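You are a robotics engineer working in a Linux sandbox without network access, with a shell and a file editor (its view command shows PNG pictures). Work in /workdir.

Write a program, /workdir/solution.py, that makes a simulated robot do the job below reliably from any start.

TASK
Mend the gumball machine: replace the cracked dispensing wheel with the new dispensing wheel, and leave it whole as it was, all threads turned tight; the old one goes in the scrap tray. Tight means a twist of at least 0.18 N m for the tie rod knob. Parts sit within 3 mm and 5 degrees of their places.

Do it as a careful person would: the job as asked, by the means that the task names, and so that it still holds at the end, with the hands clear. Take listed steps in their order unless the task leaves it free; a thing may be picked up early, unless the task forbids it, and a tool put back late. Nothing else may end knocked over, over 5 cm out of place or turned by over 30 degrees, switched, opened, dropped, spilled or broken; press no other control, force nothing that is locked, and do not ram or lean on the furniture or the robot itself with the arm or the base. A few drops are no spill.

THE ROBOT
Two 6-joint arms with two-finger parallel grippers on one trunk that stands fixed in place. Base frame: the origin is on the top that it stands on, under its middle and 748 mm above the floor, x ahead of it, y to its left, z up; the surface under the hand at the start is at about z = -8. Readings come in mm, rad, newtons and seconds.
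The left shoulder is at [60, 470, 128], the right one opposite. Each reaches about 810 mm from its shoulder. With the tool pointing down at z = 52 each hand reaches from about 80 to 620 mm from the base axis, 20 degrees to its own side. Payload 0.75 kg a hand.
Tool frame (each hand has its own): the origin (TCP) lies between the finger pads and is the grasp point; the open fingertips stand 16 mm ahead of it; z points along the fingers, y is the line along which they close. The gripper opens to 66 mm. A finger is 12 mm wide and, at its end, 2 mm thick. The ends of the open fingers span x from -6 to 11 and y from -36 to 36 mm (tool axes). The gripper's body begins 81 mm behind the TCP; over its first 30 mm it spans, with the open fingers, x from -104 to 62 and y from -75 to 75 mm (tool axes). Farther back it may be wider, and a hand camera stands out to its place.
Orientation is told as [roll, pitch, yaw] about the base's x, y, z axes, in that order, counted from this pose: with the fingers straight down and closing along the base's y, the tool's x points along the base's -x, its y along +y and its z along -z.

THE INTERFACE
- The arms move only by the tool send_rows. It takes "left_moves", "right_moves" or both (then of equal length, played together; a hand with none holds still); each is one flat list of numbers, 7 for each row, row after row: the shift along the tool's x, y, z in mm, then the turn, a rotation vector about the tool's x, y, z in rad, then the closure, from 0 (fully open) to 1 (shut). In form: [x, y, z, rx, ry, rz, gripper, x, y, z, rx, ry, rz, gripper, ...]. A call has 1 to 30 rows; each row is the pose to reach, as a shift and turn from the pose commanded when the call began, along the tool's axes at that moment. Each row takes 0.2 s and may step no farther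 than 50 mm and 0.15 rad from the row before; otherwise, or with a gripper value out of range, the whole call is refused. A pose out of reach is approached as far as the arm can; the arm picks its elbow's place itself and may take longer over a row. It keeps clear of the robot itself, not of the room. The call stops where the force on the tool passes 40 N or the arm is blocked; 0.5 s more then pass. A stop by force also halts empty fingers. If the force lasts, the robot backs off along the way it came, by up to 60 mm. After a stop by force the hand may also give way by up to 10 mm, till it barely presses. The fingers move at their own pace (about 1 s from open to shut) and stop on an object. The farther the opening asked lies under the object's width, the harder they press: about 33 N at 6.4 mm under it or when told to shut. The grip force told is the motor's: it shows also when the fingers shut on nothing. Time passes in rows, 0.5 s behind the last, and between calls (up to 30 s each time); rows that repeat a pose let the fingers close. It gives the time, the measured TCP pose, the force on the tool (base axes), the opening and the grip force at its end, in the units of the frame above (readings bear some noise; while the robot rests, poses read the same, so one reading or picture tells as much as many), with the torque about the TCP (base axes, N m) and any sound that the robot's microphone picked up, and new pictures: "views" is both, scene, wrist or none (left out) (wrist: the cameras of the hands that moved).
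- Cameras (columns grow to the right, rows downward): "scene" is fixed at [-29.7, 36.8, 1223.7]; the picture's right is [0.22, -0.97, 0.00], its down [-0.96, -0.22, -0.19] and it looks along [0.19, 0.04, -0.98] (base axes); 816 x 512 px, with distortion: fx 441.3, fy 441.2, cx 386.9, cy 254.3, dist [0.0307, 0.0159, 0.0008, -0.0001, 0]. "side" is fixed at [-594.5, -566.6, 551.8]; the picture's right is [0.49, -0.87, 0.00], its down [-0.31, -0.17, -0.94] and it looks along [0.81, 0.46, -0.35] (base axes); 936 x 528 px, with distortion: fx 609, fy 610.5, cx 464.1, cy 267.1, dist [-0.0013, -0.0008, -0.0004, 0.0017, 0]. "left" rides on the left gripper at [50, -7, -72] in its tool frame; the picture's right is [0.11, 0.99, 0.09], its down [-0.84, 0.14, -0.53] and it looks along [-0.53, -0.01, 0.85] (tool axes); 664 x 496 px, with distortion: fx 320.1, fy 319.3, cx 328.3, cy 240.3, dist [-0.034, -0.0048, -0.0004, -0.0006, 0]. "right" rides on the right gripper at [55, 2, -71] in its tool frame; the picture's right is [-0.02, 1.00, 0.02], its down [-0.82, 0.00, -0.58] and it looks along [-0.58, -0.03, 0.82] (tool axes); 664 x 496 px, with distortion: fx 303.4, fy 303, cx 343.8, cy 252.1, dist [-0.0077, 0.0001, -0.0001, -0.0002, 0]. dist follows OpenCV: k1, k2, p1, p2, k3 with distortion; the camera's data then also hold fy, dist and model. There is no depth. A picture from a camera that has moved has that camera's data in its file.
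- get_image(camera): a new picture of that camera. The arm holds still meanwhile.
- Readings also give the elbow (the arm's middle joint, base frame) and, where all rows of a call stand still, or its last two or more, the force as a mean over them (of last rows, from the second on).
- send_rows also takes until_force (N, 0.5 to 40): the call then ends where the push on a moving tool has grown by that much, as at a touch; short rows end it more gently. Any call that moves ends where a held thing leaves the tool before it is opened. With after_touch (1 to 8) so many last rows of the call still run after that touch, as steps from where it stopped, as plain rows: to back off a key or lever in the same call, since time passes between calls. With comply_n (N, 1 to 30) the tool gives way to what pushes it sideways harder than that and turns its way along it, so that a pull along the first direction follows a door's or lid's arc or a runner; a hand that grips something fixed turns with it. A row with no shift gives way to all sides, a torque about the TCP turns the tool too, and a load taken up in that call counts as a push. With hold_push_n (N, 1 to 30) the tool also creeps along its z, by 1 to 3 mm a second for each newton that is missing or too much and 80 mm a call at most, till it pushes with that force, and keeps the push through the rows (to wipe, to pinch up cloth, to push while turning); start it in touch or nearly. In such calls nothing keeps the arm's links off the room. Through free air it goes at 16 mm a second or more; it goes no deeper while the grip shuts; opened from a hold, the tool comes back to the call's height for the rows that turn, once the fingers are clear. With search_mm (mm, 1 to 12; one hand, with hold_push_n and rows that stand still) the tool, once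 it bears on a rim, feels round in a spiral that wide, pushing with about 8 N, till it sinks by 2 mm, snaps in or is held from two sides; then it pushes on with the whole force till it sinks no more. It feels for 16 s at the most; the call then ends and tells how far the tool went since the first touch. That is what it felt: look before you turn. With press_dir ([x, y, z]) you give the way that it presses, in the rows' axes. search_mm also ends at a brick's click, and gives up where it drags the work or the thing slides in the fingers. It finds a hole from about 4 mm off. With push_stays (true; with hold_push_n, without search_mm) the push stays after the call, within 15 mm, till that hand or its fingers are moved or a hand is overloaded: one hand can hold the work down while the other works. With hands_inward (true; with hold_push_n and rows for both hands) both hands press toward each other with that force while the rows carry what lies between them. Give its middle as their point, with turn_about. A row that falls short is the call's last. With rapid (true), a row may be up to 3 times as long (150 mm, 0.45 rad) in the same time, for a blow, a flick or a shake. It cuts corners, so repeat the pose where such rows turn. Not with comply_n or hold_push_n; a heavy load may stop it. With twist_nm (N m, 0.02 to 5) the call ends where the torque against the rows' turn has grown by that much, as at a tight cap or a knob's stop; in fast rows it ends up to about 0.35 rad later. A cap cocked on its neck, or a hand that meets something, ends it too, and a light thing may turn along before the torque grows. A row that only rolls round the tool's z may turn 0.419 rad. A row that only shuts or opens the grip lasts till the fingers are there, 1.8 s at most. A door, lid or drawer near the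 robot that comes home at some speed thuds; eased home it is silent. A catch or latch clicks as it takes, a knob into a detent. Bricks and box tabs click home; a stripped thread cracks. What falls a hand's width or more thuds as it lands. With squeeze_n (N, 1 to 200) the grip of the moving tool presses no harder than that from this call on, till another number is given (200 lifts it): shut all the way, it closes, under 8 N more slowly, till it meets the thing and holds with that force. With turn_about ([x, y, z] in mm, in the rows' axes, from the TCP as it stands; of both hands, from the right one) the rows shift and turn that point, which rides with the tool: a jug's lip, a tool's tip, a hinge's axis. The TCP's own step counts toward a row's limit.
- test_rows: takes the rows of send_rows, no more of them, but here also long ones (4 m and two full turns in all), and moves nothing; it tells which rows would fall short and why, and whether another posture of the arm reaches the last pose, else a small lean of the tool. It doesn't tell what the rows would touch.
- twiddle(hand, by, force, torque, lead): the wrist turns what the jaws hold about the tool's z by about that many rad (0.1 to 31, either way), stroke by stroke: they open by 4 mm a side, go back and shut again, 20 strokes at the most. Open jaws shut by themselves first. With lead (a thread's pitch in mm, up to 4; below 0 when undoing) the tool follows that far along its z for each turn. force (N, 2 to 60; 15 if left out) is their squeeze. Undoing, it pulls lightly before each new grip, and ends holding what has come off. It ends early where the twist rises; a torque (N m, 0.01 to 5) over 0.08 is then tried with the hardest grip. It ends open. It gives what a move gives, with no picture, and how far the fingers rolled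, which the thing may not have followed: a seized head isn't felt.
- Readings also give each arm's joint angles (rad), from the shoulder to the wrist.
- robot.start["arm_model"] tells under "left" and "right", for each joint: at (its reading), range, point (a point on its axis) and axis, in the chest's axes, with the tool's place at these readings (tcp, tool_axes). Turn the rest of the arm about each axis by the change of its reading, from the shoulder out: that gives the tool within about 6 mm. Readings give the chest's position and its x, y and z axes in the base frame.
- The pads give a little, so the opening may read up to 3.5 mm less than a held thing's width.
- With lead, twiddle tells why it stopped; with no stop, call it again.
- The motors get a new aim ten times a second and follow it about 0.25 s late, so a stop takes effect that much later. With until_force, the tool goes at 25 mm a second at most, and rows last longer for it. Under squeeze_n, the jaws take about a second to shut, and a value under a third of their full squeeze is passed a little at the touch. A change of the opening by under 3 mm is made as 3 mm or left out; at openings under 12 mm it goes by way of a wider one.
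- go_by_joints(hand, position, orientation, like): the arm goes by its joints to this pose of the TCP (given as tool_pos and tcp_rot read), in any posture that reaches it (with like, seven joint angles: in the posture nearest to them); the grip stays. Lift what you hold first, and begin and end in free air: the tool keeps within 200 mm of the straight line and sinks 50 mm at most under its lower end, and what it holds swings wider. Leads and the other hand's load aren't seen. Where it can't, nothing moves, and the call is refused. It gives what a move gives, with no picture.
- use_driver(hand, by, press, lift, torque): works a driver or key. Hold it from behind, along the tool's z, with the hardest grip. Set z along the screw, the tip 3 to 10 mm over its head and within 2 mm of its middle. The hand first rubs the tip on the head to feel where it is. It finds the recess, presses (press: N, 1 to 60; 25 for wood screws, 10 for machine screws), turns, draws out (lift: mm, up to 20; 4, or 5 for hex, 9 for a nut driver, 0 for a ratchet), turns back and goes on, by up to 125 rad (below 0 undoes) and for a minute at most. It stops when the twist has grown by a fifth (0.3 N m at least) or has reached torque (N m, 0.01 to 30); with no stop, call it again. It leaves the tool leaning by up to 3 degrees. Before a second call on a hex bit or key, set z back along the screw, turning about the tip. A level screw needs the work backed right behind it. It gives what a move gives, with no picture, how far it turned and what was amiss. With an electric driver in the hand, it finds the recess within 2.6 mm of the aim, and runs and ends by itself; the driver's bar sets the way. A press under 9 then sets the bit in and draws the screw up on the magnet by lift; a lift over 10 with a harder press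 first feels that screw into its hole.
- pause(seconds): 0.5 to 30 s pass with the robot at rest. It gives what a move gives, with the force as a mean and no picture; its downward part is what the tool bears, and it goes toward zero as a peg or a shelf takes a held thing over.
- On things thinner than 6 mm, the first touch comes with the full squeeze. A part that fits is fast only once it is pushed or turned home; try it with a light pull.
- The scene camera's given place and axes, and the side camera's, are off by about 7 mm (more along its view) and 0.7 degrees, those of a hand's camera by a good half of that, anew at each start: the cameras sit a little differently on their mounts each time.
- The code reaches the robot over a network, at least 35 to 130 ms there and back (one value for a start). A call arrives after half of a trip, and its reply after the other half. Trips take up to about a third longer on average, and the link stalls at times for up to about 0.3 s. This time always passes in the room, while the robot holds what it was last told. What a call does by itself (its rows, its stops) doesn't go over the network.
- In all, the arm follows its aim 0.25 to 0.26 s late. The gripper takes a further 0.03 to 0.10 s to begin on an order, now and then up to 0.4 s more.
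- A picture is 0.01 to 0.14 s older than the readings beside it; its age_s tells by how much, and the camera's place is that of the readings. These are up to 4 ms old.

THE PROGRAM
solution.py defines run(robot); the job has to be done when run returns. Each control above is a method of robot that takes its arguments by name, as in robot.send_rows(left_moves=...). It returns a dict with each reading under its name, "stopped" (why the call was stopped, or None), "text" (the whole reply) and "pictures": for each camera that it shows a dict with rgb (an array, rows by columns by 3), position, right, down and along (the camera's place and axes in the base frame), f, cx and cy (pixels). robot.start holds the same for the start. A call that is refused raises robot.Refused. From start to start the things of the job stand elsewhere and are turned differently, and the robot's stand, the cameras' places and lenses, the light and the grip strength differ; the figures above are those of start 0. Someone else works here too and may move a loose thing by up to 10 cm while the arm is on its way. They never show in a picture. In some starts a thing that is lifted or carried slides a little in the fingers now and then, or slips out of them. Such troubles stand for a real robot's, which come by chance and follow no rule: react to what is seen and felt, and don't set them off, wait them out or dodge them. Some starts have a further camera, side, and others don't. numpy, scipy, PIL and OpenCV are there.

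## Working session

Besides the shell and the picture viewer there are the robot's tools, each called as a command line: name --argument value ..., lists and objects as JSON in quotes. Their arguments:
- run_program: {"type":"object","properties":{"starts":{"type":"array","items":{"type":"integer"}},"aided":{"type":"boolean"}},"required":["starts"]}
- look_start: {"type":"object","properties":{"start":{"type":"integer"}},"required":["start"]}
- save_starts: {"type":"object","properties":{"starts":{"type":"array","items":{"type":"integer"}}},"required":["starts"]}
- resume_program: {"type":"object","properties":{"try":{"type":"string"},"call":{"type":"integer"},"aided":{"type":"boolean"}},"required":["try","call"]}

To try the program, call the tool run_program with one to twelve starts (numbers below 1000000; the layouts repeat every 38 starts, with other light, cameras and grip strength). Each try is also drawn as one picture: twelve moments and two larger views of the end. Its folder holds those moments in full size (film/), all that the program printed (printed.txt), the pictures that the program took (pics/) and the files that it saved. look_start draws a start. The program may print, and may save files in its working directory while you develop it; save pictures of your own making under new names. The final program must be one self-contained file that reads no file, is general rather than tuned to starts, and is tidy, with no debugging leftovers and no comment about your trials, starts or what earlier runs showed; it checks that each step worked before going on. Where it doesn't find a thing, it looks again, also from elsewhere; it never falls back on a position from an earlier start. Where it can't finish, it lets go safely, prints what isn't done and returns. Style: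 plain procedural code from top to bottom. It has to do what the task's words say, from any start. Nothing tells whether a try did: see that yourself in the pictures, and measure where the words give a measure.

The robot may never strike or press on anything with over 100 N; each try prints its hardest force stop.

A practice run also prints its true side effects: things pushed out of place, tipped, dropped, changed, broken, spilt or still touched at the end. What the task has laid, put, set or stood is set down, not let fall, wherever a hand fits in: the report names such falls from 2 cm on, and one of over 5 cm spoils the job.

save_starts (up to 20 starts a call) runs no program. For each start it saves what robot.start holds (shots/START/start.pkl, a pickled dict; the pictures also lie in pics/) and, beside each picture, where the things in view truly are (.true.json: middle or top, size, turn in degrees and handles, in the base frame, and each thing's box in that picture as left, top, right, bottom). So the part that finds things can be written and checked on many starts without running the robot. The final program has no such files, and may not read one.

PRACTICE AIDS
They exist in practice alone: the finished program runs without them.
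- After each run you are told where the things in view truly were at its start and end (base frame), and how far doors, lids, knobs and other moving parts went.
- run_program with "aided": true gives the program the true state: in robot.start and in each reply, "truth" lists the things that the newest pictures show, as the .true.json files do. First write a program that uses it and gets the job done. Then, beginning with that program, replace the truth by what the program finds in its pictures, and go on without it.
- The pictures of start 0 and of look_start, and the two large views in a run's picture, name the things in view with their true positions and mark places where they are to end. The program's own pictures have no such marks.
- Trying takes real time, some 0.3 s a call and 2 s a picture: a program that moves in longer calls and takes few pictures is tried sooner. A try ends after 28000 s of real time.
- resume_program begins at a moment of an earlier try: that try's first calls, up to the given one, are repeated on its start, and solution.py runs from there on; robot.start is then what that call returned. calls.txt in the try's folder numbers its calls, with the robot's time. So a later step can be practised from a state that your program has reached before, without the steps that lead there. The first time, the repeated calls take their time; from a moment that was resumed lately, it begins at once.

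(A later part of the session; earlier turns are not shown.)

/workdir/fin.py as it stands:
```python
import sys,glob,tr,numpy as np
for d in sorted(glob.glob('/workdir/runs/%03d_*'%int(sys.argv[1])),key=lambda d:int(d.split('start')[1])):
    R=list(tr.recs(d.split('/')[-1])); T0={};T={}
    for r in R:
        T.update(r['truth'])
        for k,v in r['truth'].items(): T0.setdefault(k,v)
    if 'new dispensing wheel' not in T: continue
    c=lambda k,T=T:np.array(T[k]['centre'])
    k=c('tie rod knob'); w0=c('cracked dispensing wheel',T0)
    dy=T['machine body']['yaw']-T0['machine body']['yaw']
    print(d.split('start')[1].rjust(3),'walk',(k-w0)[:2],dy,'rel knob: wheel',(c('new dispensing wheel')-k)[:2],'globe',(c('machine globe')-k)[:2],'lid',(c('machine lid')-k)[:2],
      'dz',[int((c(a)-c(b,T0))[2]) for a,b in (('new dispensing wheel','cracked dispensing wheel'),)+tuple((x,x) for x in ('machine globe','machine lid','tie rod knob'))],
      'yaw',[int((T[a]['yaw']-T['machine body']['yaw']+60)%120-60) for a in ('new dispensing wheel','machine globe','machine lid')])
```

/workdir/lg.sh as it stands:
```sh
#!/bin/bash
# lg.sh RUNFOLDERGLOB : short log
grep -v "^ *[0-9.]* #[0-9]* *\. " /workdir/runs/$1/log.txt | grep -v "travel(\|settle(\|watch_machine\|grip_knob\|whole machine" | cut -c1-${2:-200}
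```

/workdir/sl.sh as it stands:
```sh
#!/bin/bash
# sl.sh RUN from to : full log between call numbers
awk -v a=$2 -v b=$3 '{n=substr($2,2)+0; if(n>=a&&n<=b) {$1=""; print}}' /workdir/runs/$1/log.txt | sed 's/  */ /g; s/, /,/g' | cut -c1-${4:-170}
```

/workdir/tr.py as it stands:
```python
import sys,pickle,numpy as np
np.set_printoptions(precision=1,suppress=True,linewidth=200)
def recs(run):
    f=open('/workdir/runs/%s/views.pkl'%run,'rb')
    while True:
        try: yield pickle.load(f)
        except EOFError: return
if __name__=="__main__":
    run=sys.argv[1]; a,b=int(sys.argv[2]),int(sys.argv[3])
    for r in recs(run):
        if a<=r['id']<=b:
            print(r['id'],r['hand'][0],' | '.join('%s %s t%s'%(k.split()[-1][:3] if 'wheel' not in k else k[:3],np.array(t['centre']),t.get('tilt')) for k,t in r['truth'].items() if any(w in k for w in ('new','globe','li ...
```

```bash
cd /workdir; python3 st.py 25 | cut -c1-330; python3 fin.py 25; tail -n 22 runs/025_start8/log.txt | cut -c1-200; tail -n 22 runs/025_start20/log.txt | cut -c1-200
```

```text
2 t603.7 F19 ?w?w?t?n?s free rod:S lid:T glo:T old:Y new:M(0) glo:M(1) lid:M(-1) rod:M(-20)(-2) notfree tight0.36
3 t737.6 F16 ?w?w?t<tra#43 0.60>?n?s free rod:S lid:T glo:T old:Y new:M(1) glo:M(1) lid:MSLIP lid:M(-0) rod:M(-22)(4)(4)(4)(4)(4)(-18)(0) notfree tight0.32
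5 t649.9 F22 ?w?w?t?n<new#44 x>?s free rod:S lid:T glo:T old:Y new:M<new#262 x>(13)<new#278 0.51>(41)(1) glo:M(1) lid:M(-0) rod:M(-18)(-0) notfree tight0.37
8 t461.9 F38 ?w?w?t?n?s free rod:S lid:T glo:T old:Y new:M(1) glo:M(12)(1) lid:<lid#329 x>AGAIN?l
16 t641.7 F16 ?w?w?t?n?s free rod:S lid:T glo:T old:Y new:M(0) glo:M(1) lid:M(-0) rod:M(-20)(-0) notfree tight0.35
17 t628.1 F16 ?w?w?t?n?s free rod:S lid:T glo:T old:Y new:M(0) glo:M(1) lid:M(-0) rod:M(-17)(0) notfree tight0.35
20 t273.9 F12 ?w?w?t?n?s free rod:S!! ['left hand out of reach, approached as far as th
25 t622.8 F16 ?w?w?t?n?s free rod:S lid:T glo:T old:Y new:M(0) glo:M(1) lid:M(-0) rod:M(-21)(-1) notfree tight0.34
28 t472.5 F13 ?w?w?t?n?s free rod:S lid:T glo:T old:Y new:M(0) glo:<glo#300 0.67>MSLIP glo:<glo#312 x>AGAIN?g<glo#317 x><glo#319 x><glo#321 x><glo#323 x><glo#325 x><glo#327 x><glo#329 x>
29 t744.4 F16 ?w?w?t?n?s free rod:S lid:T glo:T old:Y new:M(0) glo:M(1) lid:<lid#313 x>AGAIN?lM(7)(7)(8)(8)(8)(8)(8)(8)(7)(8)(8)(8)(8)(2) rod:M(-19)(-2) notfree tight0.33
30 t663.2 F14 ?w?w?t?n?s free rod:S lid:TSLIP lid:<lid#180 x>AGAIN?lT glo:T old:Y new:M(-0) glo:M(1) lid:M(0) rod:M(-17)(-1) notfree tight0.34
33 t320.0 F13 ?w?w?t?n?s free rod:S lid:T glo:TSLIP glo:<glo#217 x>AGAIN?g<glo#222 x><glo#224 x><glo#226 x><glo#228 x><glo#230 x><glo#232 x><glo#234 x>
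  2 walk [0. 3.] 0.0 rel knob: wheel [0. 1.] globe [-1.  1.] lid [0. 0.] dz [0, 0, 0, 0] yaw [-1, -2, 4]
  3 walk [2. 1.] 2.0 rel knob: wheel [0. 1.] globe [0. 2.] lid [0. 1.] dz [0, 0, 0, 0] yaw [0, -2, 3]
  5 walk [1. 0.] 0.0 rel knob: wheel [0. 0.] globe [1. 2.] lid [0. 1.] dz [0, 0, 0, 0] yaw [0, 0, -3]
  8 walk [-17. 316.] 0.0 rel knob: wheel [  17. -317.] globe [  16. -316.] lid [ 35. -75.] dz [0, 0, -195, -94] yaw [0, -3, 40]
 16 walk [1. 0.] -3.0 rel knob: wheel [0. 0.] globe [1. 0.] lid [ 0. -1.] dz [0, 0, 0, 0] yaw [0, 1, 0]
 17 walk [0. 1.] 0.0 rel knob: wheel [-1.  1.] globe [0. 1.] lid [1. 1.] dz [0, 0, 0, 0] yaw [0, -1, -4]
 20 walk [ 0. -1.] 4.0 rel knob: wheel [ -37. -122.] globe [1. 1.] lid [1. 1.] dz [-86, 0, 0, 7] yaw [-41, 0, 0]
 25 walk [1. 1.] 0.0 rel knob: wheel [-1.  0.] globe [ 0. -1.] lid [ 0. -1.] dz [0, 0, 0, 0] yaw [1, -1, 6]
 28 walk [-17. 344.] 0.0 rel knob: wheel [  18. -344.] globe [ -28. -230.] lid [ 191. -244.] dz [0, -103, -202, -98] yaw [0, 36, 31]
 29 walk [1. 0.] 1.0 rel knob: wheel [ 1. -1.] globe [0. 0.] lid [-1.  0.] dz [0, 0, 0, 0] yaw [0, -1, -5]
 30 walk [-2.  2.] -3.0 rel knob: wheel [0. 1.] globe [0. 1.] lid [0. 1.] dz [0, 0, 0, 0] yaw [1, -1, 46]
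 33 walk [ -9. 317.] 0.0 rel knob: wheel [ -93. -511.] globe [ 359. -188.] lid [ -97. -143.] dz [-89, -104, -211, -102] yaw [55, -26, 0]
 441.3 #327      travel(left P[236.2 185.3  56.8] h-0.85 l0.45)
 445.8 #328        . l n14 P[234.  184.9  60.5] h-0.84 l0.46 F[0.2, -0.5, 2.1] T[0.04, 0.04, -0.01] gap 55.7 gf 0 
 445.8 #329      recognize(lid v329 ) -> None [259.7 158.4 -11.5 | 0.0 0.0 29.4 | 0.886 1.00 1.00] ERR [ 44.7 -56.6  -2.1] yaw -56.0 tilt 0
 445.8 #329      find_again(left lid)
 445.8 #329        sight_machine(left)
 445.8 #330          watch_machine(right) -> sight(0.86 n51) [187.9 -22.8 -10.1 | 0.0 0.0 -5.7 | 0.886 1.00 1.00]
 445.8 #330          travel(left P[126.2 111.6 165.4] h-1.32 l0.60)
 448.5 #331            . l n7 P[122.7 112.5 159.7] h-1.32 l0.59 F[0.5, 0.7, -3.3] T[-0.08, 0.06, 0.02] gap 65.6 gf 0 
 448.5 #332          locate(machine v332  20) -> sight(0.77 n87) [188.7 -23.3 -10.1 | 0.0 0.0 -5.9 | 0.886 1.00 1.00]
 448.5 #332        search(lid )
 448.5 #332          travel(left P[106.8 301.4 330. ] h-1.30 l0.12)
 452.6 #333            . l n16 P[109.7 300.8 328.1] h-1.31 l0.13 F[-0.4, -1.0, -2.8] T[-0.03, 0.05, 0.0] gap 65.6 gf 0 
 452.6 #334          recognize(lid v334) -> sight(0.80 n30) [205.8 219.9 -10.5 | 0.0 0.0 29.4 | 0.886 1.00 1.00] ERR [-7.2  1.9 -1.1] yaw -56.0 tilt 0
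 452.6 #334          travel(left P[148.1 318.8 330. ] h-1.04 l0.10)
 454.7 #335            . l n6 P[147.1 321.  331. ] h-1.05 l0.11 F[-1.8, 1.2, -3.6] T[-0.04, -0.02, -0.04] gap 65.6 gf 0 
 454.7 #336          locate(lid v336  20) -> sight(0.87 n29) [205.8 220.1 -10.4 | 0.0 0.0 29.4 | 0.886 1.00 1.00] ERR [-7.2  2.1 -1. ] yaw -56.0 tilt 0
 454.7 #336        search -> sight(0.87 n29) 
 454.7 #336      travel(left P[187.8 251.   57.8] h-1.04 l0.45)
 458.8 #337        . l n12 P[196.  241.4  76.3] h-1.03 l0.50 F[-4.9, 12.3, 35.1] T[0.78, 0.84, -0.12] gap 55.7 gf 0 
 458.8 #337  travel(left P[104.2 300.7 330. ] h-1.32 l0.12)
 461.9 #338    . l n12 P[101.9 300.1 316.1] h-1.32 l0.06 F[1.1, 2.5, -3.6] T[-0.07, 0.02, -0.05] gap 65.6 gf 0 
 461.9 #338  END cpu 20
 242.4 #164    locate(rod v164  20 0.45 ) -> sight(0.89 n204) [183.5 15.9 377.3 | 0.9 0.0 4.0 | 0.927 1.00 1.00] ERR [-6.5  3.1 -1. ] yaw 161.0 tilt 1
 242.4 #164    settle(left P[174.9  26.9 368.4] h-1.77 l1.18 0.80 5.00 [-121.21    0.56   60.34])
 244.0 #165      . l n3 P[171.1  24.9 360.4] h-1.78 l1.17 F[4.5, -5.0, 1.8] T[-0.02, 0.01, -0.12] gap 27.7 gf 32 
 245.1 #166      . l n2 P[170.1  26.5 363.7] h-1.78 l1.18 F[0.2, -1.5, -2.4] T[-0.02, -0.03, -0.03] gap 27.7 gf 34 
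 246.2 #167      . l n2 P[175.4  28.  369.1] h-1.77 l1.19 F[-1.8, 3.0, -1.6] T[0.03, 0.0, 0.07] gap 27.7 gf 33 
 247.3 #168    . l n2 P[175.4  26.5 366.8] h-1.77 l1.19 F[-0.1, 0.0, 2.3] T[0.11, 0.04, -0.04] gap 27.7 gf 33 
 248.3 #169    . l n2 P[175.   26.6 364.2] h-1.77 l1.18 F[0.1, 0.3, 0.6] T[-0.07, 0.03, -0.01] gap 27.7 gf 33 
 249.4 #170    . l n2 P[173.4  27.1 357.7] h-1.78 l1.18 F[2.8, -4.2, 2.1] T[0.09, 0.01, -0.02] gap 27.7 gf 33 
 250.4 #171    . l n2 P[174.8  26.6 351.1] h-1.77 l1.18 F[2.7, -3.6, 1.1] T[0.02, 0.06, -0.03] gap 27.7 gf 33 
 252.9 #172    . l n8 P[175.3  28.9 320. ] h-1.77 l1.19 F[-0.1, -1.6, 2.0] T[0.06, 0.02, -0.03] gap 27.7 gf 33 
 255.2 #173    . l n8 P[175.7  26.9 284.5] h-1.77 l1.18 F[-0.5, 0.1, 1.1] T[0.0, 0.05, 0.03] gap 27.7 gf 33 
 257.5 #174    . l n8 P[175.4  27.2 249. ] h-1.78 l1.17 F[0.5, -0.6, 2.1] T[0.06, 0.02, -0.05] gap 27.7 gf 33 
 258.6 #175    . l n2 P[174.9  27.2 245.5] h-1.78 l1.19 F[-1.2, 2.5, 6.4] T[0.15, 0.02, 0.06] gap 27.7 gf 33 
 259.6 #176    . l n2 P[174.9  27.1 245.4] h-1.77 l1.20 F[-0.4, 6.1, 10.9] T[0.12, 0.3, -0.16] gap 27.7 gf 34 
 260.5 #177    . l n1 P[174.8  27.2 245.4] h-1.77 l1.19 F[-0.4, 0.9, 2.3] T[-0.19, 0.14, 0.04] gap 27.7 gf 33 
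 260.5 #178    locate(rod v178  20 0.45 ) -> sight(0.90 n130) [172.6 16.9 252.8 | -0.4 0.1 4.8 | 0.927 1.00 1.00] ERR [-6.5  3.5 -1.5] yaw 161.0 tilt 0
 261.8 #179    . l n1 P[175.3  28.  242.8] h-1.77 l1.18 F[-0.2, 1.2, 0.0] T[-0.01, -0.02, -0.03] gap 49.8 gf 0 
 264.1 #180    . l n8 P[183.1  60.9 273.9] h-1.77 l1.17 F[1.6, -4.9, -0.1] T[-0.01, -0.07, 0.04] gap 49.8 gf 0 
 264.1 #180  travel(left P[102.4 300.3 330. ] h-1.33 l0.12)
 271.0 #181    . l n30 P[121.2 238.4 317.7] h-0.59 l0.39 F[1.3, 0.0, -2.9] T[-0.06, -0.01, 0.06] gap 65.8 gf 0 
 273.9 #182    . l n11 P[101.3 302.8 332.8] h-1.32 l0.13 F[0.6, -0.8, -2.3] T[-0.04, 0.04, 0.02] gap 65.8 gf 0 
 273.9 #182  END cpu 12
```

```bash
cd /workdir && ./sl.sh 025_start20 150 163 330; python3 off.py 025_start8 2 600 336:lid,rod 332:machine; cp pics/c.png pics/c1.png
```

```text
 #150 . l n10 P[143.5 162.8 176.2] h-1.33 l0.61 F[0.7,-3.7,0.8] T[0.09,0.01,0.02] gap 65.8 gf 0
 #151 locate(machine v151 20) -> sight(0.92 n117) [173.3 17.8 -4.3 | 0.0 0.0 4.7 | 0.927 1.00 1.00]
 #151 transfer(left rod )
 #151 take(left rod)
 #151 travel(left P[183. 59.5 278.9] h-1.78 l1.20)
 #152 . l n30 P[178.5 70.4 267.7] h-1.75 l1.15 F[-1.7,3.5,-2.3] T[0.04,-0.06,0.0] gap 49.8 gf 0
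 #153 . l n4 P[184.5 60.1 279.6] h-1.77 l1.20 F[-2.3,2.6,-1.4] T[0.02,-0.13,0.0] gap 49.8 gf 0
 #154 locate(lid v154 20 0.45) -> sight(0.96 n56) [172.9 17.3 200.8 | 0.0 0.0 4.7 | 0.927 1.00 1.00] ERR [-6.1 4.3 -0.2] yaw -85.0 tilt 0
 #154 locate(rod v154 20 0.45) -> sight(0.98 n138) [172.7 16.9 252.8 | 0.0 0.0 4.7 | 0.927 1.00 1.00] ERR [-6.3 3.9 -1.6] yaw 161.0 tilt 0
 #154 settle(left P[178.4 44.1 250.2] h-1.78 l1.20 2.00)
 #155 . l n5 P[179.6 45. 249.2] h-1.78 l1.20 F[0.5,1.2,0.6] T[-0.01,0.08,-0.01] gap 49.8 gf 0
 #155 settle(left P[174.9 27.4 244.2] h-1.78 l1.20 1.10 5.00)
 #156 . l n4 P[175.4 26.4 244. ] h-1.77 l1.20 F[-1.2,4.1,0.0] T[-0.02,0.09,-0.02] gap 49.8 gf 0
 #157 . l n1 P[175.2 26.7 245.4] h-1.77 l1.20 F[-0.1,-1.6,-2.1] T[0.0,-0.04,-0.03] gap 49.8 gf 0
 #158 . l n1 P[174.8 27.2 245.3] h-1.77 l1.20 F[-1.5,-1.3,-0.6] T[-0.01,0.04,0.02] gap 27.7 gf 33
 #158 lift(left rod)
 #159 . l n19 P[175.6 28.4 375.9] h-1.77 l1.19 F[-0.5,-0.1,-2.3] T[-0.02,-0.03,0.04] gap 27.7 gf 33
 #159 into_stand(left rod)
 #159 put(left rod 22.77)
 #159 gauge_rod(left)
 #159 travel(left P[233.2 329. 197.5] h-2.20 l1.20)
 #160 . l n18 P[238. 330.4 394.9] h-2.20 l1.22 F[2.7,0.2,1.2] T[0.01,0.04,0.05] gap 27.7 gf 34 !! ['left hand out of reach,approached as far as the arm can: row 12 (row 12: joint 5 at its end (1 is at the shoulder); short by 4.0 mm and 0.0 rad)']
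 #160 put(left rod 8)
 #160 gauge_rod(left)
 #160 travel(left P[233.2 329. 197.5] h-2.20 l1.20)
 #161 . l n8 P[228.7 325.1 196.9] h-2.21 l1.21 F[0.8,0.8,2.1] T[-0.03,0.06,0.04] gap 27.7 gf 33
 #162 locate(rod v162 20 0.45 ) -> sight(0.94 n208) [222.3 317.0 204.8 | -0.5 -0.7 -20.4 | 0.927 1.00 1.00] ERR [-8.9 3.4 0.4] yaw 136.0 tilt 1
 #162 locate(rod v162 14 0.90 ) -> sight(1.00 n64) [222.3 317.0 204.8 | -1.3 0.2 -20.4 | 0.927 1.00 1.00] ERR [-10. 2.4 0.4] yaw 136.0 tilt 1
 #162 locate(stand v162 14 0.45) -> sight(0.95 n110) [212.2 324.2 -3.9 | 0.0 0.0 -6.1 | 0.927 1.00 1.00]
 #162 gauge_rod -> sight(0.95 n110)
 #162 travel(left P[189.4 27.7 378.4] h-1.77 l1.18)
 #163 . l n18 P[185.9 26. 369.8] h-1.79 l1.17 F[1.7,-1.9,2.0] T[0.1,0.01,-0.02] gap 27.7 gf 33
```

```bash
cd /workdir && ./lg.sh 025_start29 175 | sed -n '/into_machine(left globe/,/transfer(left rod/p' | grep -v "lower(" | cut -c8- | sed 's/  */ /g'
```

```text
#297 into_machine(left globe)
#297 put(left globe [-0.07] 3.50 )
#299 locate(globe v299 20 0.45 ) -> sight(0.82 n166) [163.8 9.9 111.9 | 0.2 0.8 -3.8 | 0.893 1.00 1.00] ERR [ 2.5 -0.3 0.9] yaw -94.0 tilt 1
#308 lower -> 0.97 
#311 locate(globe v311 20) -> sight(0.82 n125) [162.2 7.5 89.2 | -0.7 -0.0 -3.6 | 0.893 1.00 1.00] ERR [ 2.2 -1.9 1.2] yaw -94.0 tilt 0
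#311 into_machine -> True 
#311 transfer(left lid )
#311 take(left lid)
#313 recognize(lid v313 ) -> None [261.5 178.1 -10.4 | 0.0 0.0 -0.2 | 0.893 1.00 1.00] ERR [ -2.5 -72.9 -0.9] yaw -92.0 tilt 0
#313 find_again(left lid)
#313 sight_machine(left)
#316 locate(machine v316 20) -> sight(0.81 n85) [162.2 8.1 -9.0 | 0.0 0.0 -3.7 | 0.893 1.00 1.00]
#316 search(lid )
#318 recognize(lid v318) -> sight(0.97 n29) [265.6 249.3 -9.0 | 0.0 0.0 -0.2 | 0.893 1.00 1.00] ERR [ 1.6 -1.7 0.5] yaw -92.0 tilt 0
#320 locate(lid v320 20) -> sight(0.90 n27) [266.6 250.5 -9.0 | 0.0 0.0 -0.2 | 0.893 1.00 1.00] ERR [ 2.6 -0.5 0.5] yaw -92.0 tilt 0
#320 search -> sight(0.90 n27) 
#322 recognize(lid v322 ) -> sight(1.00 n76) [266.3 250.1 -10.6 | 0.0 0.0 -0.2 | 0.893 1.00 1.00] ERR [ 2.3 -0.9 -1.1] yaw -92.0 tilt 0
#325 lift(left lid)
#326 into_machine(left lid)
#326 put(left lid [-0.06] 3.50 )
#328 locate(lid v328 20 0.45 ) -> sight(0.87 n98) [161.1 8.0 210.2 | 0.5 -0.7 -3.9 | 0.893 1.00 1.00] ERR [ 2. -1.1 0.7] yaw -95.0 tilt 1
#337 lower -> 6.99 
#340 locate(lid v340 20 0.45 ) -> sight(0.88 n97) [163.6 6.4 212.0 | 1.6 0.8 -3.3 | 0.893 1.00 1.00] ERR [ 1.8 -1. -0.5] yaw -96.0 tilt 2
#353 lower -> 7.32 
#356 locate(lid v356 20 0.45 ) -> sight(0.97 n97) [163.9 5.3 213.0 | 0.9 -0.2 -3.2 | 0.893 1.00 1.00] ERR [ 1.9 -0.9 -0.5] yaw -96.0 tilt 1
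#365 lower -> 8.11 
#368 locate(lid v368 20 0.45 ) -> sight(0.97 n98) [164.5 3.8 210.0 | 1.0 -0.5 -3.4 | 0.893 1.00 1.00] ERR [ 2.4 -0.5 -0.5] yaw -97.0 tilt 1
#374 lower -> 7.64 
#377 locate(lid v377 20 0.45 ) -> sight(0.98 n100) [164.0 3.3 208.7 | 0.9 -1.0 -3.4 | 0.893 1.00 1.00] ERR [ 1.8 -0.9 -0.8] yaw -97.0 tilt 1
#385 lower -> 7.98 
#388 locate(lid v388 20 0.45 ) -> sight(0.94 n100) [165.4 5.7 209.0 | 0.9 -0.5 -3.5 | 0.893 1.00 1.00] ERR [ 2.2 -0.5 -0.5] yaw -97.0 tilt 1
#395 lower -> 7.67 
#398 locate(lid v398 20 0.45 ) -> sight(0.97 n98) [164.3 4.7 209.7 | 1.2 -1.3 -3.7 | 0.893 1.00 1.00] ERR [ 2. -0.6 0.2] yaw -97.0 tilt 2
#407 lower -> 7.87 
#410 locate(lid v410 20 0.45 ) -> sight(0.96 n99) [162.8 4.6 213.7 | 0.4 -0.4 -3.4 | 0.893 1.00 1.00] ERR [ 2.7 -0.5 -0.8] yaw -97.0 tilt 0
#421 lower -> 8.16 
#424 locate(lid v424 20 0.45 ) -> sight(0.94 n98) [164.6 2.9 210.9 | 0.9 -1.2 -3.5 | 0.893 1.00 1.00] ERR [ 2.3 -1.3 -0.6] yaw -97.0 tilt 1
#432 lower -> 7.46 
#435 locate(lid v435 20 0.45 ) -> sight(0.92 n99) [162.8 4.3 214.5 | 0.1 -0.9 -3.4 | 0.893 1.00 1.00] ERR [ 2.6 -0.7 0. ] yaw -97.0 tilt 0
#447 lower -> 7.69 
#450 locate(lid v450 20 0.45 ) -> sight(0.93 n99) [164.1 4.0 214.0 | 0.2 -0.9 -3.6 | 0.893 1.00 1.00] ERR [ 1.9 -1. 0.5] yaw -97.0 tilt 0
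#457 lower -> 8.08 
#460 locate(lid v460 20 0.45 ) -> sight(0.96 n98) [164.5 3.6 208.4 | 0.8 -1.0 -3.9 | 0.893 1.00 1.00] ERR [ 2.3 -0.6 -1.1] yaw -98.0 tilt 1
#468 lower -> 7.90 
#471 locate(lid v471 20 0.45 ) -> sight(0.94 n101) [164.7 2.5 209.4 | 0.7 -1.1 -3.2 | 0.893 1.00 1.00] ERR [ 2.4 -0.7 0.9] yaw -97.0 tilt 1
#477 lower -> 8.10 
#480 locate(lid v480 20 0.45 ) -> sight(0.93 n100) [163.8 5.3 208.4 | 0.6 -1.3 -3.6 | 0.893 1.00 1.00] ERR [ 2.5 -0.9 -0.1] yaw -98.0 tilt 1
#488 lower -> 2.28 
#491 locate(lid v491 20) -> sight(1.00 n56) [161.7 8.8 187.6 | -0.3 0.4 -3.8 | 0.893 1.00 1.00] ERR [ 1.8 -1.1 -0.9] yaw -98.0 tilt 0
#491 into_machine -> True 
#491 transfer(left rod )
```

```bash
cd /workdir && ./sl.sh 025_start29 311 356 150 | grep -v "travel(\|sight_m\|search\|find_ag" | sed -n '18,75p'; python3 tr.py 025_start29 311 492 | cut -c1-100 | awk 'NR%2'; python3 off.py 025_start29 3 500 311:globe 328:globe,lid 356:globe
```

```text
 #323 settle(left P[266.9 250.6 22.7] h-2.47 l0.45 1.10 5.00)
 #324 . l n4 P[266.9 250.2 22.6] h-2.47 l0.45 F[3.3,-1.2,-1.0] T[-0.01,0.03,-0.07] gap 56.1 gf 0
 #325 . l n1 P[265.8 249.5 21.9] h-2.46 l0.45 F[3.2,-0.8,1.6] T[0.16,0.12,-0.02] gap 33.3 gf 34
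 #325 lift(left lid)
 #326 . l n3 P[266.6 249.4 36. ] h-2.47 l0.45 F[-0.3,-0.3,-3.4] T[-0.08,-0.07,0.03] gap 33.3 gf 33
 #326 into_machine(left lid)
 #326 put(left lid [-0.06] 3.50 )
 #327 . l n17 P[160.2 7.4 242.4] h-2.53 l0.43 F[1.9,-3.4,1.0] T[0.07,0.05,0.03] gap 33.3 gf 32
 #328 locate(lid v328 20 0.45 ) -> sight(0.87 n98) [161.1 8.0 210.2 | 0.5 -0.7 -3.9 | 0.893 1.00 1.00] ERR [ 2. -1.1 0.7] yaw -95.0 tilt 1
 #329 watch_machine(right 8) -> sight(0.88 n52) [162.2 8.1 -9.0 | 0.0 0.0 -3.7 | 0.893 1.00 1.00]
 #329 settle(left P[162. 5.4 234. ] h-2.53 l0.45 0.80 5.00 [14.41 -0.02 28.77])
 #330 . l n2 P[158.7 5.6 231.9] h-2.53 l0.44 F[-0.2,-0.3,2.1] T[0.09,-0.03,0.0] gap 33.3 gf 34
 #331 . l n1 P[161.9 5. 233.1] h-2.52 l0.45 F[0.0,1.8,-2.3] T[0.09,0.01,-0.01] gap 33.3 gf 33
 #331 lower(left P[162. 5.4 219.8] h-2.53 l0.45 )
 #332 . l n2 P[162.1 5.2 227.5] h-2.53 l0.45 F[2.4,-6.4,3.1] T[0.15,0.02,0.04] gap 33.3 gf 33
 #333 . l n2 P[162. 5.1 227.4] h-2.53 l0.45 F[1.8,-5.0,5.9] T[0.24,0.05,0.01] gap 33.0 gf 33
 #334 . l n2 P[161.9 5. 227.3] h-2.53 l0.45 F[0.1,-0.8,6.8] T[0.24,0.14,0.05] gap 33.0 gf 33
 #335 . l n2 P[161.8 4.9 227.1] h-2.53 l0.45 F[-0.2,-0.5,10.2] T[0.15,0.09,0.01] gap 33.0 gf 34
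 #336 . l n2 P[161.7 4.8 226.8] h-2.53 l0.45 F[-0.4,-1.1,13.0] T[0.19,0.16,0.15] gap 33.0 gf 33
 #337 . l n1 P[164.1 7.3 231.2] h-2.53 l0.42 F[-1.8,5.3,-3.6] T[-0.07,0.03,-0.05] gap 33.0 gf 33
 #337 lower -> 6.99
 #338 . l n2 P[161.3 2.9 233.9] h-2.51 l0.44 F[1.1,-4.8,0.0] T[0.07,-0.02,-0.08] gap 33.0 gf 33
 #339 . l n3 P[163.2 5.4 243.6] h-2.52 l0.45 F[2.5,-7.3,2.1] T[0.03,0.08,0.02] gap 33.0 gf 32
 #340 locate(lid v340 20 0.45 ) -> sight(0.88 n97) [163.6 6.4 212.0 | 1.6 0.8 -3.3 | 0.893 1.00 1.00] ERR [ 1.8 -1. -0.5] yaw -96.0 tilt 2
 #341 watch_machine(right 8) -> sight(0.88 n51) [162.2 8.1 -9.0 | 0.0 0.0 -3.7 | 0.893 1.00 1.00]
 #341 settle(left P[161.7 5.6 233.4] h-2.54 l0.46 0.80 5.00 [14.51 -0.67 28.09])
 #342 . l n3 P[163.3 6.3 234. ] h-2.54 l0.45 F[3.0,-4.9,1.9] T[0.08,0.08,0.04] gap 33.0 gf 33
 #343 . l n1 P[162.2 6.1 230.6] h-2.53 l0.46 F[1.9,-4.1,1.0] T[0.11,0.01,0.02] gap 33.0 gf 33
 #344 . l n1 P[161.6 6.9 230.9] h-2.54 l0.46 F[-2.2,4.4,-2.1] T[-0.01,-0.05,0.1] gap 33.0 gf 33
 #345 . l n1 P[161.6 5.8 236.5] h-2.55 l0.46 F[-1.9,5.2,-3.5] T[-0.07,-0.01,-0.02] gap 33.0 gf 33
 #346 . l n1 P[161.6 4.9 235.8] h-2.54 l0.46 F[0.2,-1.3,1.2] T[-0.07,-0.06,-0.04] gap 33.0 gf 34
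 #347 . l n1 P[161.7 5. 233. ] h-2.54 l0.45 F[0.3,0.1,1.8] T[0.02,-0.03,0.06] gap 33.0 gf 33
 #347 lower(left P[161.7 5.6 219.3] h-2.54 l0.46 )
 #348 . l n2 P[161. 5.3 226.8] h-2.53 l0.45 F[2.6,-7.2,2.7] T[0.06,0.05,0.0] gap 33.0 gf 33
 #349 . l n2 P[160.9 5.7 227.1] h-2.54 l0.46 F[1.7,-5.4,6.0] T[0.19,0.06,0.01] gap 33.0 gf 33
 #350 . l n2 P[160.6 6.5 227.1] h-2.55 l0.46 F[-0.2,-0.8,5.6] T[0.15,0.03,0.06] gap 33.0 gf 33
 #351 . l n2 P[160.8 6. 226.8] h-2.54 l0.46 F[-1.0,2.1,9.5] T[0.32,0.2,-0.03] gap 33.0 gf 33
 #352 . l n2 P[160.6 6. 226.6] h-2.54 l0.46 F[-0.4,2.8,12.6] T[0.43,0.25,-0.01] gap 33.0 gf 33
 #353 . l n1 P[162.3 6.9 233. ] h-2.55 l0.44 F[-2.0,6.2,-2.7] T[-0.08,-0.01,-0.04] gap 33.0 gf 34
 #353 lower -> 7.32
 #354 . l n1 P[162.6 2.7 239.7] h-2.53 l0.45 F[-0.7,-0.4,-2.5] T[0.02,-0.02,-0.08] gap 33.0 gf 33
 #355 . l n3 P[163. 4.9 244.4] h-2.53 l0.46 F[2.5,-6.8,1.9] T[0.08,0.02,0.04] gap 33.0 gf 33
 #356 locate(lid v356 20 0.45 ) -> sight(0.97 n97) [163.9 5.3 213.0 | 0.9 -0.2 -3.2 | 0.893 1.00 1.00] ERR [ 1.9 -0.9 -0.5] yaw -96.0 tilt 1
311 l new [160.  11.  89.] t0 | glo [160.  10. 142.] t0 | lid [259. 180.   3.] t0 | kno [200. 344.  
314 r new [160.  11.  89.] t0 | glo [160.  10. 142.] t0 | lid [264. 251.   3.] t0 | kno [200. 344.  
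318 l new [160.  11.  89.] t0 | glo [160.  10. 142.] t0 | lid [264. 251.   3.] t0 | kno [200. 344.  
322 l new [160.  11.  89.] t0 | glo [160.  10. 142.] t0 | lid [264. 251.   3.] t0 | kno [200. 344.  
329 r new [160.  11.  89.] t0 | glo [160.  10. 142.] t0 | lid [159.   9. 222.] t1 | kno [200. 344.  
341 r new [160.  11.  89.] t0 | glo [161.  11. 142.] t0 | lid [162.   7. 225.] t2 | kno [200. 344.  
357 r new [160.  11.  89.] t0 | glo [161.  11. 142.] t0 | lid [162.   6. 226.] t1 | kno [200. 344.  
369 r new [160.  11.  89.] t0 | glo [161.  11. 142.] t0 | lid [162.   4. 223.] t1 | kno [200. 344.  
378 r new [160.  11.  89.] t0 | glo [161.  11. 142.] t0 | lid [162.   4. 221.] t1 | kno [200. 344.  
389 r new [160.  11.  89.] t0 | glo [161.  11. 142.] t0 | lid [163.   6. 222.] t1 | kno [200. 344.  
399 r new [160.  11.  89.] t0 | glo [161.  11. 142.] t0 | lid [162.   5. 222.] t2 | kno [200. 344.  
411 r new [160.  11.  89.] t0 | glo [161.  11. 142.] t0 | lid [160.   5. 227.] t0 | kno [200. 344.  
425 r new [160.  11.  89.] t0 | glo [161.  11. 142.] t0 | lid [162.   4. 224.] t1 | kno [200. 344.  
436 r new [160.  11.  89.] t0 | glo [161.  11. 142.] t0 | lid [160.   5. 227.] t0 | kno [200. 344.  
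451 r new [160.  11.  89.] t0 | glo [161.  11. 142.] t0 | lid [162.   5. 226.] t0 | kno [200. 344.  
461 r new [160.  11.  89.] t0 | glo [161.  12. 142.] t0 | lid [162.   4. 222.] t1 | kno [200. 344.  
472 r new [160.  11.  89.] t0 | glo [161.  12. 142.] t0 | lid [162.   3. 221.] t1 | kno [200. 344.  
481 r new [160.  11.  89.] t0 | glo [161.  12. 142.] t0 | lid [161.   6. 221.] t1 | kno [200. 344.  
```

View /workdir/pics/c.png

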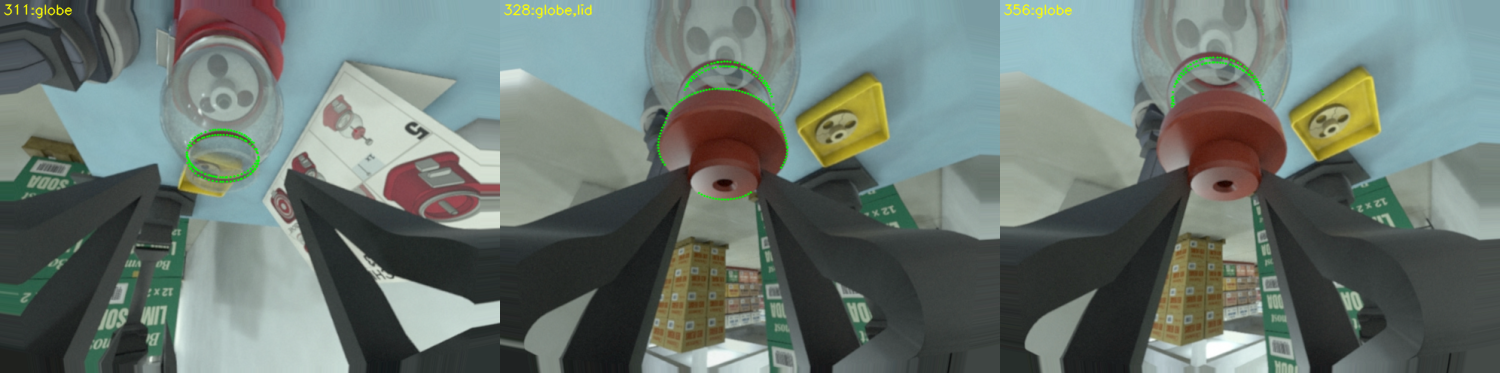

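```bash
cd /workdir && ./lg.sh 025_start3 175 | sed -n '/into_machine(right rod/,/screw_in/p' | cut -c8- | sed 's/  */ /g' | grep -v "gauge_rod\|(stand"; python3 tr.py 025_start3 380 470 | cut -c1-120 | head -8; ./lg.sh 025_start5 175 | sed -n '/transfer(right new/,/transfer(left globe/p' | cut -c8- | sed 's/  */ /g'; python3 off.py 025_start5 3 500 254:new_wheel 262:new_wheel 278:new_wheel
```

```text
#358 into_machine(right rod)
#358 put(right rod 3.50 )
#360 locate(rod v360 20 0.45 ) -> sight(0.93 n197) [149.3 -340.9 200.8 | -0.1 -0.6 39.9 | 0.897 1.00 1.00] ERR [-1. -0.1 -0.2] yaw 14.0 tilt 0
#360 locate(rod v360 14 0.90 ) -> sight(1.00 n60) [149.3 -340.9 200.8 | -0.1 -0.6 39.9 | 0.897 1.00 1.00] ERR [-1. -0. -0.2] yaw 14.0 tilt 0
#362 locate(rod v362 20 0.45 ) -> sight(0.79 n200) [144.8 -0.2 368.1 | -1.0 -0.0 19.9 | 0.897 1.00 1.00] ERR [ 2.8 -1.3 0.1] yaw -8.0 tilt 0
#363 locate(lid v362 20 0.45) -> sight(1.00 n52) [154.0 9.3 194.4 | 0.1 0.3 -0.3 | 0.897 1.00 1.00] ERR [ 4. -1.7 1. ] yaw 92.0 tilt 0
#367 lower_rod(right P[158.7 1.7 233.6] h2.14 l1.25 )
#367 lower(right P[158.7 1.7 268.6] h2.14 l1.25 )
#378 lower -> -21.52 
#381 lower(right P[160.5 3. 233.6] h2.14 l1.25 )
#387 lower -> 4.33 
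#391 lower(right P[162.1 0.5 233.6] h2.14 l1.25 )
#399 lower -> 4.22 
#403 lower(right P[158.9 5.6 233.6] h2.14 l1.25 )
#410 lower -> 4.44 
#413 lower(right P[158. 1.4 233.6] h2.14 l1.25 )
#420 lower -> 4.43 
#423 lower(right P[163. 4.7 233.6] h2.14 l1.25 )
#429 lower -> 4.35 
#429 lower_rod -> 9.86 
#432 locate(rod v432 20 0.45 ) -> sight(0.96 n178) [148.4 -337.6 197.6 | 3.3 1.2 40.1 | 0.897 1.00 1.00] ERR [-1.1 0.4 -0.3] yaw 10.0 tilt 4
#432 locate(rod v432 14 0.90 ) -> sight(1.00 n51) [148.4 -337.6 197.6 | 3.4 1.4 40.1 | 0.897 1.00 1.00] ERR [-1.3 0.5 -0.3] yaw 10.0 tilt 4
#434 locate(rod v434 20 0.45 ) -> sight(0.90 n181) [138.7 3.6 367.2 | -0.7 -0.4 0.1 | 0.897 1.00 1.00] ERR [ 4.2 -0.2 -0.8] yaw -30.0 tilt 1
#435 locate(lid v434 20 0.45) -> sight(1.00 n44) [154.8 12.6 194.8 | 0.1 0.3 -0.3 | 0.897 1.00 1.00] ERR [ 3.9 -1.4 1.4] yaw 93.0 tilt 0
#436 lower_rod(right P[157.2 2.1 237.5] h1.80 l1.20 )
#436 lower(right P[157.2 2.1 272.5] h1.80 l1.20 )
#446 lower -> -18.03 
#450 lower(right P[158.2 0.2 237.5] h1.80 l1.20 )
#455 lower -> 0.15 
#455 lower_rod -> 0.15 
#456 locate(rod v456 20 0.45 ) -> sight(0.89 n118) [156.1 9.9 244.8 | 0.5 -0.1 -0.4 | 0.897 1.00 1.00] ERR [ 5.2 -0.5 -0.3] yaw -30.0 tilt 0
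#458 into_machine -> True 
#458 screw_in(left)
432 r new [152.  12.  93.] t0 | glo [152.  13. 147.] t0 | lid [151.  14. 206.] t0 | kno [ 148. -334.  129.] t4
434 r new [152.  12.  93.] t0 | glo [152.  13. 147.] t0 | lid [151.  14. 206.] t0 | kno [135.   3. 299.] t1
435 l new [152.  12.  93.] t0 | glo [152.  13. 147.] t0 | lid [151.  14. 206.] t0 | kno [135.   3. 299.] t1
456 r new [151.  12.  93.] t0 | glo [151.  13. 147.] t0 | lid [151.  12. 206.] t0 | kno [151.  11. 176.] t0
461 r new [151.  12.  93.] t0 | glo [151.  13. 147.] t0 | lid [151.  12. 206.] t0 | kno [151.  11. 176.] t0
463 l new [151.  12.  93.] t0 | glo [151.  13. 147.] t0 | lid [151.  12. 206.] t0 | kno [151.  11. 176.] t0
470 l new [151.  12.  93.] t0 | glo [151.  13. 147.] t0 | lid [151.  12. 206.] t0 | kno [151.  11. 176.] t0
#252 transfer(right new wheel )
#252 take(right new wheel)
#254 recognize(new wheel v254 ) -> sight(1.00 n215) [30.4 -311.1 -6.4 | 0.0 0.0 -3.3 | 0.986 1.00 1.00] ERR [ 0.4 -0.1 2.7] yaw -4.0 tilt 0
#258 lift(right new wheel)
#259 into_machine(right new wheel)
#259 put(right new wheel [0.66 2.75 4.85] 3.50 )
#262 locate(new wheel v262 20 0.45 ) -> None [168.2 -21.5 133.1 | -0.7 0.2 -82.6 | 0.986 1.00 1.00] ERR [-3.7 0.7 9.2] yaw -85.0 tilt 1
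#267 lower(right P[172.6 -18.5 115.1] h0.37 l0.20 )
#275 lower -> 12.96 
#278 locate(new wheel v278 20 0.45 ) -> sight(0.51 n250) [162.4 -21.4 131.9 | -1.3 6.4 -83.7 | 0.986 1.00 1.00] ERR [-5.8 0.9 6.9] yaw -85.0 tilt 1
#285 lower(right P[172.8 -18.1 123.5] h0.39 l0.09 )
#291 lower -> 41.01 
#294 locate(new wheel v294 20 0.45 ) -> sight(0.97 n240) [166.6 -19.0 136.8 | 0.8 -1.0 -83.1 | 0.986 1.00 1.00] ERR [-2.7 0.8 1.9] yaw -84.0 tilt 1
#297 lower(right P[169.6 -19.2 126.8] h0.40 l0.10 )
#307 lower -> 1.27 
#310 locate(new wheel v310 20) -> sight(0.94 n221) [165.2 -22.3 85.3 | 0.7 -0.7 -82.2 | 0.986 1.00 1.00] ERR [-3. 1.5 2.4] yaw -83.0 tilt 0
#310 into_machine -> True 
#310 sight_machine(left)
#314 locate(machine v314 20) -> sight(0.93 n223) [166.5 -20.7 -7.7 | 0.0 0.0 8.5 | 0.986 1.00 1.00]
#314 transfer(left globe )
```

```bash
cd /workdir && ./sl.sh 025_start3 363 410 150; python3 tr.py 025_start3 355 363 | cut -c1-120; python3 off.py 025_start3 2 700 362:rod,lid 434:rod,lid
```

```text
 #363 watch_machine(left 8) -> sight(1.00 n51) [155.8 10.6 -4.0 | 0.0 0.0 -0.3 | 0.897 1.00 1.00]
 #363 locate(lid v362 20 0.45) -> sight(1.00 n52) [154.0 9.3 194.4 | 0.1 0.3 -0.3 | 0.897 1.00 1.00] ERR [ 4. -1.7 1. ] yaw 92.0 tilt 0
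 #363 settle(right P[158.7 1.7 353.2] h2.14 l1.25 0.80 5.00 [-117.78 -1.82 49.09])
 #364 . r n3 P[160. 3.3 347.3] h2.14 l1.24 F[-3.5,-4.4,-3.6] T[-0.11,-0.02,0.05] gap 26.8 gf 33
 #365 . r n2 P[160.4 2.7 350. ] h2.15 l1.24 F[-0.4,0.6,-3.8] T[-0.04,-0.01,-0.05] gap 26.8 gf 34
 #366 . r n1 P[160.8 2.9 352.7] h2.14 l1.25 F[2.3,5.3,1.1] T[-0.07,0.03,0.05] gap 26.8 gf 33
 #367 . r n1 P[158.4 1.6 352.7] h2.15 l1.24 F[2.0,2.8,0.8] T[-0.04,-0.11,-0.01] gap 26.8 gf 33
 #367 lower_rod(right P[158.7 1.7 233.6] h2.14 l1.25 )
 #367 lower(right P[158.7 1.7 268.6] h2.14 l1.25 )
 #368 . r n2 P[157.9 1.4 348.4] h2.14 l1.25 F[3.3,4.4,-0.2] T[-0.07,-0.02,0.02] gap 26.8 gf 33
 #369 . r n2 P[157.9 1.5 343.1] h2.14 l1.24 F[-0.4,-0.5,-0.9] T[0.02,-0.06,0.04] gap 26.8 gf 33
 #370 . r n2 P[157.7 1.4 338.8] h2.14 l1.25 F[0.6,0.7,2.1] T[-0.06,-0.01,0.03] gap 26.8 gf 34
 #371 . r n2 P[158.3 1.6 334.4] h2.14 l1.25 F[0.3,0.5,0.8] T[-0.08,0.03,0.02] gap 26.8 gf 33
 #372 . r n8 P[158.5 1.8 303.9] h2.14 l1.25 F[0.2,0.6,2.0] T[-0.09,0.02,0.05] gap 26.8 gf 33
 #373 . r n8 P[159.3 2.1 274.1] h2.14 l1.25 F[0.1,0.8,1.0] T[-0.09,0.0,0.07] gap 26.8 gf 33
 #374 . r n2 P[159.5 2.2 268.2] h2.14 l1.25 F[0.2,0.9,1.1] T[-0.08,0.01,0.07] gap 26.8 gf 32
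 #375 . r n2 P[158.8 1.2 263.2] h2.14 l1.25 F[0.7,-0.1,1.8] T[-0.07,0.02,0.04] gap 26.8 gf 33
 #376 . r n2 P[158.4 0.7 254.8] h2.14 l1.24 F[0.1,-1.0,0.6] T[0.01,0.07,0.04] gap 26.8 gf 33
 #377 . r n2 P[158.8 1.3 247.1] h2.15 l1.24 F[0.0,0.6,2.0] T[-0.07,-0.03,0.04] gap 26.5 gf 33
 #378 . r n1 P[158.7 1.8 248.7] h2.15 l1.25 F[-0.1,0.8,-0.3] T[-0.07,0.0,-0.09] gap 26.5 gf 33
 #378 lower -> -21.52
 #378 settle(right P[160.5 3. 247.6] h2.14 l1.25 1.00 5.00 [-117.78 -1.82 49.09])
 #379 . r n1 P[160.1 3.3 245.4] h2.14 l1.24 F[-2.0,-4.7,-1.3] T[-0.05,0.01,0.07] gap 26.5 gf 33
 #380 . r n1 P[160.8 4. 246.1] h2.14 l1.25 F[-0.4,-0.1,-1.3] T[-0.07,-0.03,-0.02] gap 26.5 gf 33
 #381 . r n1 P[160.8 3.6 246.8] h2.14 l1.25 F[-0.2,1.0,-3.5] T[0.05,-0.07,-0.1] gap 26.5 gf 33
 #381 lower(right P[160.5 3. 233.6] h2.14 l1.25 )
 #382 . r n2 P[160.5 2.1 243.8] h2.14 l1.25 F[-0.2,-0.4,1.7] T[-0.06,0.0,0.05] gap 26.5 gf 33
 #383 . r n2 P[161.4 2.1 238.1] h2.14 l1.25 F[0.3,-5.4,3.0] T[-0.08,0.15,-0.12] gap 26.5 gf 32
 #384 . r n2 P[161.5 2.2 237.9] h2.14 l1.25 F[2.3,-5.4,7.1] T[-0.28,0.21,0.11] gap 26.5 gf 33
 #385 . r n2 P[161.4 2.3 237.9] h2.14 l1.26 F[1.5,-5.9,9.5] T[-0.2,0.36,0.12] gap 26.5 gf 33
 #386 . r n2 P[161.5 2.4 237.9] h2.14 l1.26 F[-0.2,-8.4,13.4] T[-0.27,0.33,-0.06] gap 26.8 gf 33
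 #387 . r n1 P[161.4 2.1 238. ] h2.14 l1.24 F[-1.8,-6.4,0.5] T[0.05,0.24,0.01] gap 26.8 gf 32
 #387 lower -> 4.33
 #387 settle(right P[162.1 0.5 247.6] h2.14 l1.25 1.00 5.00 [-117.78 -1.82 49.09])
 #388 . r n2 P[161.6 2.1 239.6] h2.15 l1.22 F[1.4,0.4,-3.7] T[0.07,-0.03,-0.05] gap 26.5 gf 33
 #389 . r n2 P[160.2 0.6 253. ] h2.14 l1.26 F[2.4,5.3,-0.9] T[-0.1,-0.06,-0.06] gap 26.5 gf 33
 #390 . r n2 P[161.4 0.5 252. ] h2.14 l1.25 F[0.8,1.6,1.1] T[0.0,0.14,0.01] gap 26.5 gf 33
 #391 . r n1 P[161.6 -0.3 247.7] h2.14 l1.24 F[0.1,-1.7,-0.1] T[0.1,0.03,-0.04] gap 26.5 gf 32
 #391 lower(right P[162.1 0.5 233.6] h2.14 l1.25 )
 #392 . r n2 P[162.3 0.2 243.6] h2.14 l1.24 F[-0.6,0.1,0.9] T[-0.09,0.01,0.07] gap 26.5 gf 33
 #393 . r n2 P[162.5 0.9 239.3] h2.14 l1.25 F[0.7,0.9,1.5] T[-0.05,0.0,0.04] gap 26.8 gf 32
 #394 . r n2 P[162. 1.1 237.9] h2.14 l1.25 F[-0.2,-1.6,3.9] T[-0.24,0.09,0.08] gap 26.5 gf 33
 #395 . r n2 P[162.1 1.1 237.9] h2.14 l1.26 F[-0.9,-1.2,6.0] T[-0.22,0.22,-0.01] gap 26.5 gf 33
 #396 . r n2 P[162.1 1. 237.8] h2.14 l1.26 F[-0.2,-2.8,9.1] T[-0.16,0.38,0.06] gap 26.5 gf 33
 #397 . r n2 P[162.1 1.1 237.9] h2.15 l1.25 F[-1.7,-6.2,8.7] T[0.02,0.44,0.12] gap 26.8 gf 33
 #398 . r n2 P[162.1 1.2 237.8] h2.14 l1.26 F[0.7,-5.8,14.4] T[-0.28,0.39,0.21] gap 26.8 gf 33
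 #399 . r n1 P[162. 1.4 238.1] h2.15 l1.22 F[-0.3,-3.0,-1.0] T[0.16,0.17,0.06] gap 26.8 gf 33
 #399 lower -> 4.22
 #399 settle(right P[158.9 5.6 247.6] h2.14 l1.25 1.00 5.00 [-117.78 -1.82 49.09])
 #400 . r n3 P[160.9 5.6 247.7] h2.14 l1.24 F[0.8,-0.7,-3.2] T[-0.06,-0.04,0.06] gap 26.8 gf 33
 #401 . r n1 P[160.3 6.4 249.4] h2.13 l1.24 F[3.6,4.5,0.2] T[-0.03,-0.05,0.07] gap 26.8 gf 33
 #402 . r n1 P[158.2 5.2 250. ] h2.14 l1.25 F[0.2,-0.1,1.1] T[-0.13,-0.1,-0.09] gap 26.8 gf 33
 #403 . r n1 P[158.4 5.2 248.8] h2.14 l1.25 F[1.5,-0.1,0.7] T[0.01,-0.05,0.07] gap 26.8 gf 33
 #403 lower(right P[158.9 5.6 233.6] h2.14 l1.25 )
 #404 . r n2 P[159.4 5.6 243.7] h2.14 l1.24 F[0.4,-1.9,2.1] T[-0.09,0.0,0.07] gap 26.8 gf 33
 #405 . r n2 P[159.1 5.9 239.1] h2.14 l1.25 F[1.0,-0.4,2.4] T[-0.07,-0.07,-0.06] gap 26.8 gf 33
 #406 . r n2 P[159.4 6.7 238.3] h2.14 l1.25 F[1.1,-1.6,5.6] T[-0.26,0.12,0.09] gap 26.8 gf 33
 #407 . r n2 P[158.6 7.1 238.1] h2.14 l1.26 F[0.1,-1.4,7.9] T[-0.25,0.15,-0.05] gap 26.8 gf 32
 #408 . r n2 P[158.5 7.1 238.1] h2.14 l1.26 F[-0.4,-2.6,8.8] T[0.05,0.18,0.06] gap 26.8 gf 33
 #409 . r n2 P[158.5 7.1 238.1] h2.14 l1.26 F[1.2,-0.6,12.7] T[0.14,0.13,0.02] gap 26.8 gf 33
 #410 . r n1 P[159.1 5.2 238.5] h2.14 l1.22 F[-0.1,1.5,-0.1] T[0.22,-0.01,-0.05] gap 26.5 gf 33
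 #410 lower -> 4.44
 #410 settle(right P[158. 1.4 247.6] h2.14 l1.25 1.00 5.00 [-117.78 -1.82 49.09])
360 r new [150.  12.  93.] t0 | glo [150.  11. 147.] t0 | lid [150.  11. 206.] t0 | kno [ 151. -341.  132.] t0
362 r new [150.  12.  93.] t0 | glo [150.  11. 147.] t0 | lid [150.  11. 206.] t0 | kno [142.   0. 299.] t0
363 l new [150.  12.  93.] t0 | glo [150.  11. 147.] t0 | lid [150.  11. 206.] t0 | kno [142.   0. 299.] t0
```

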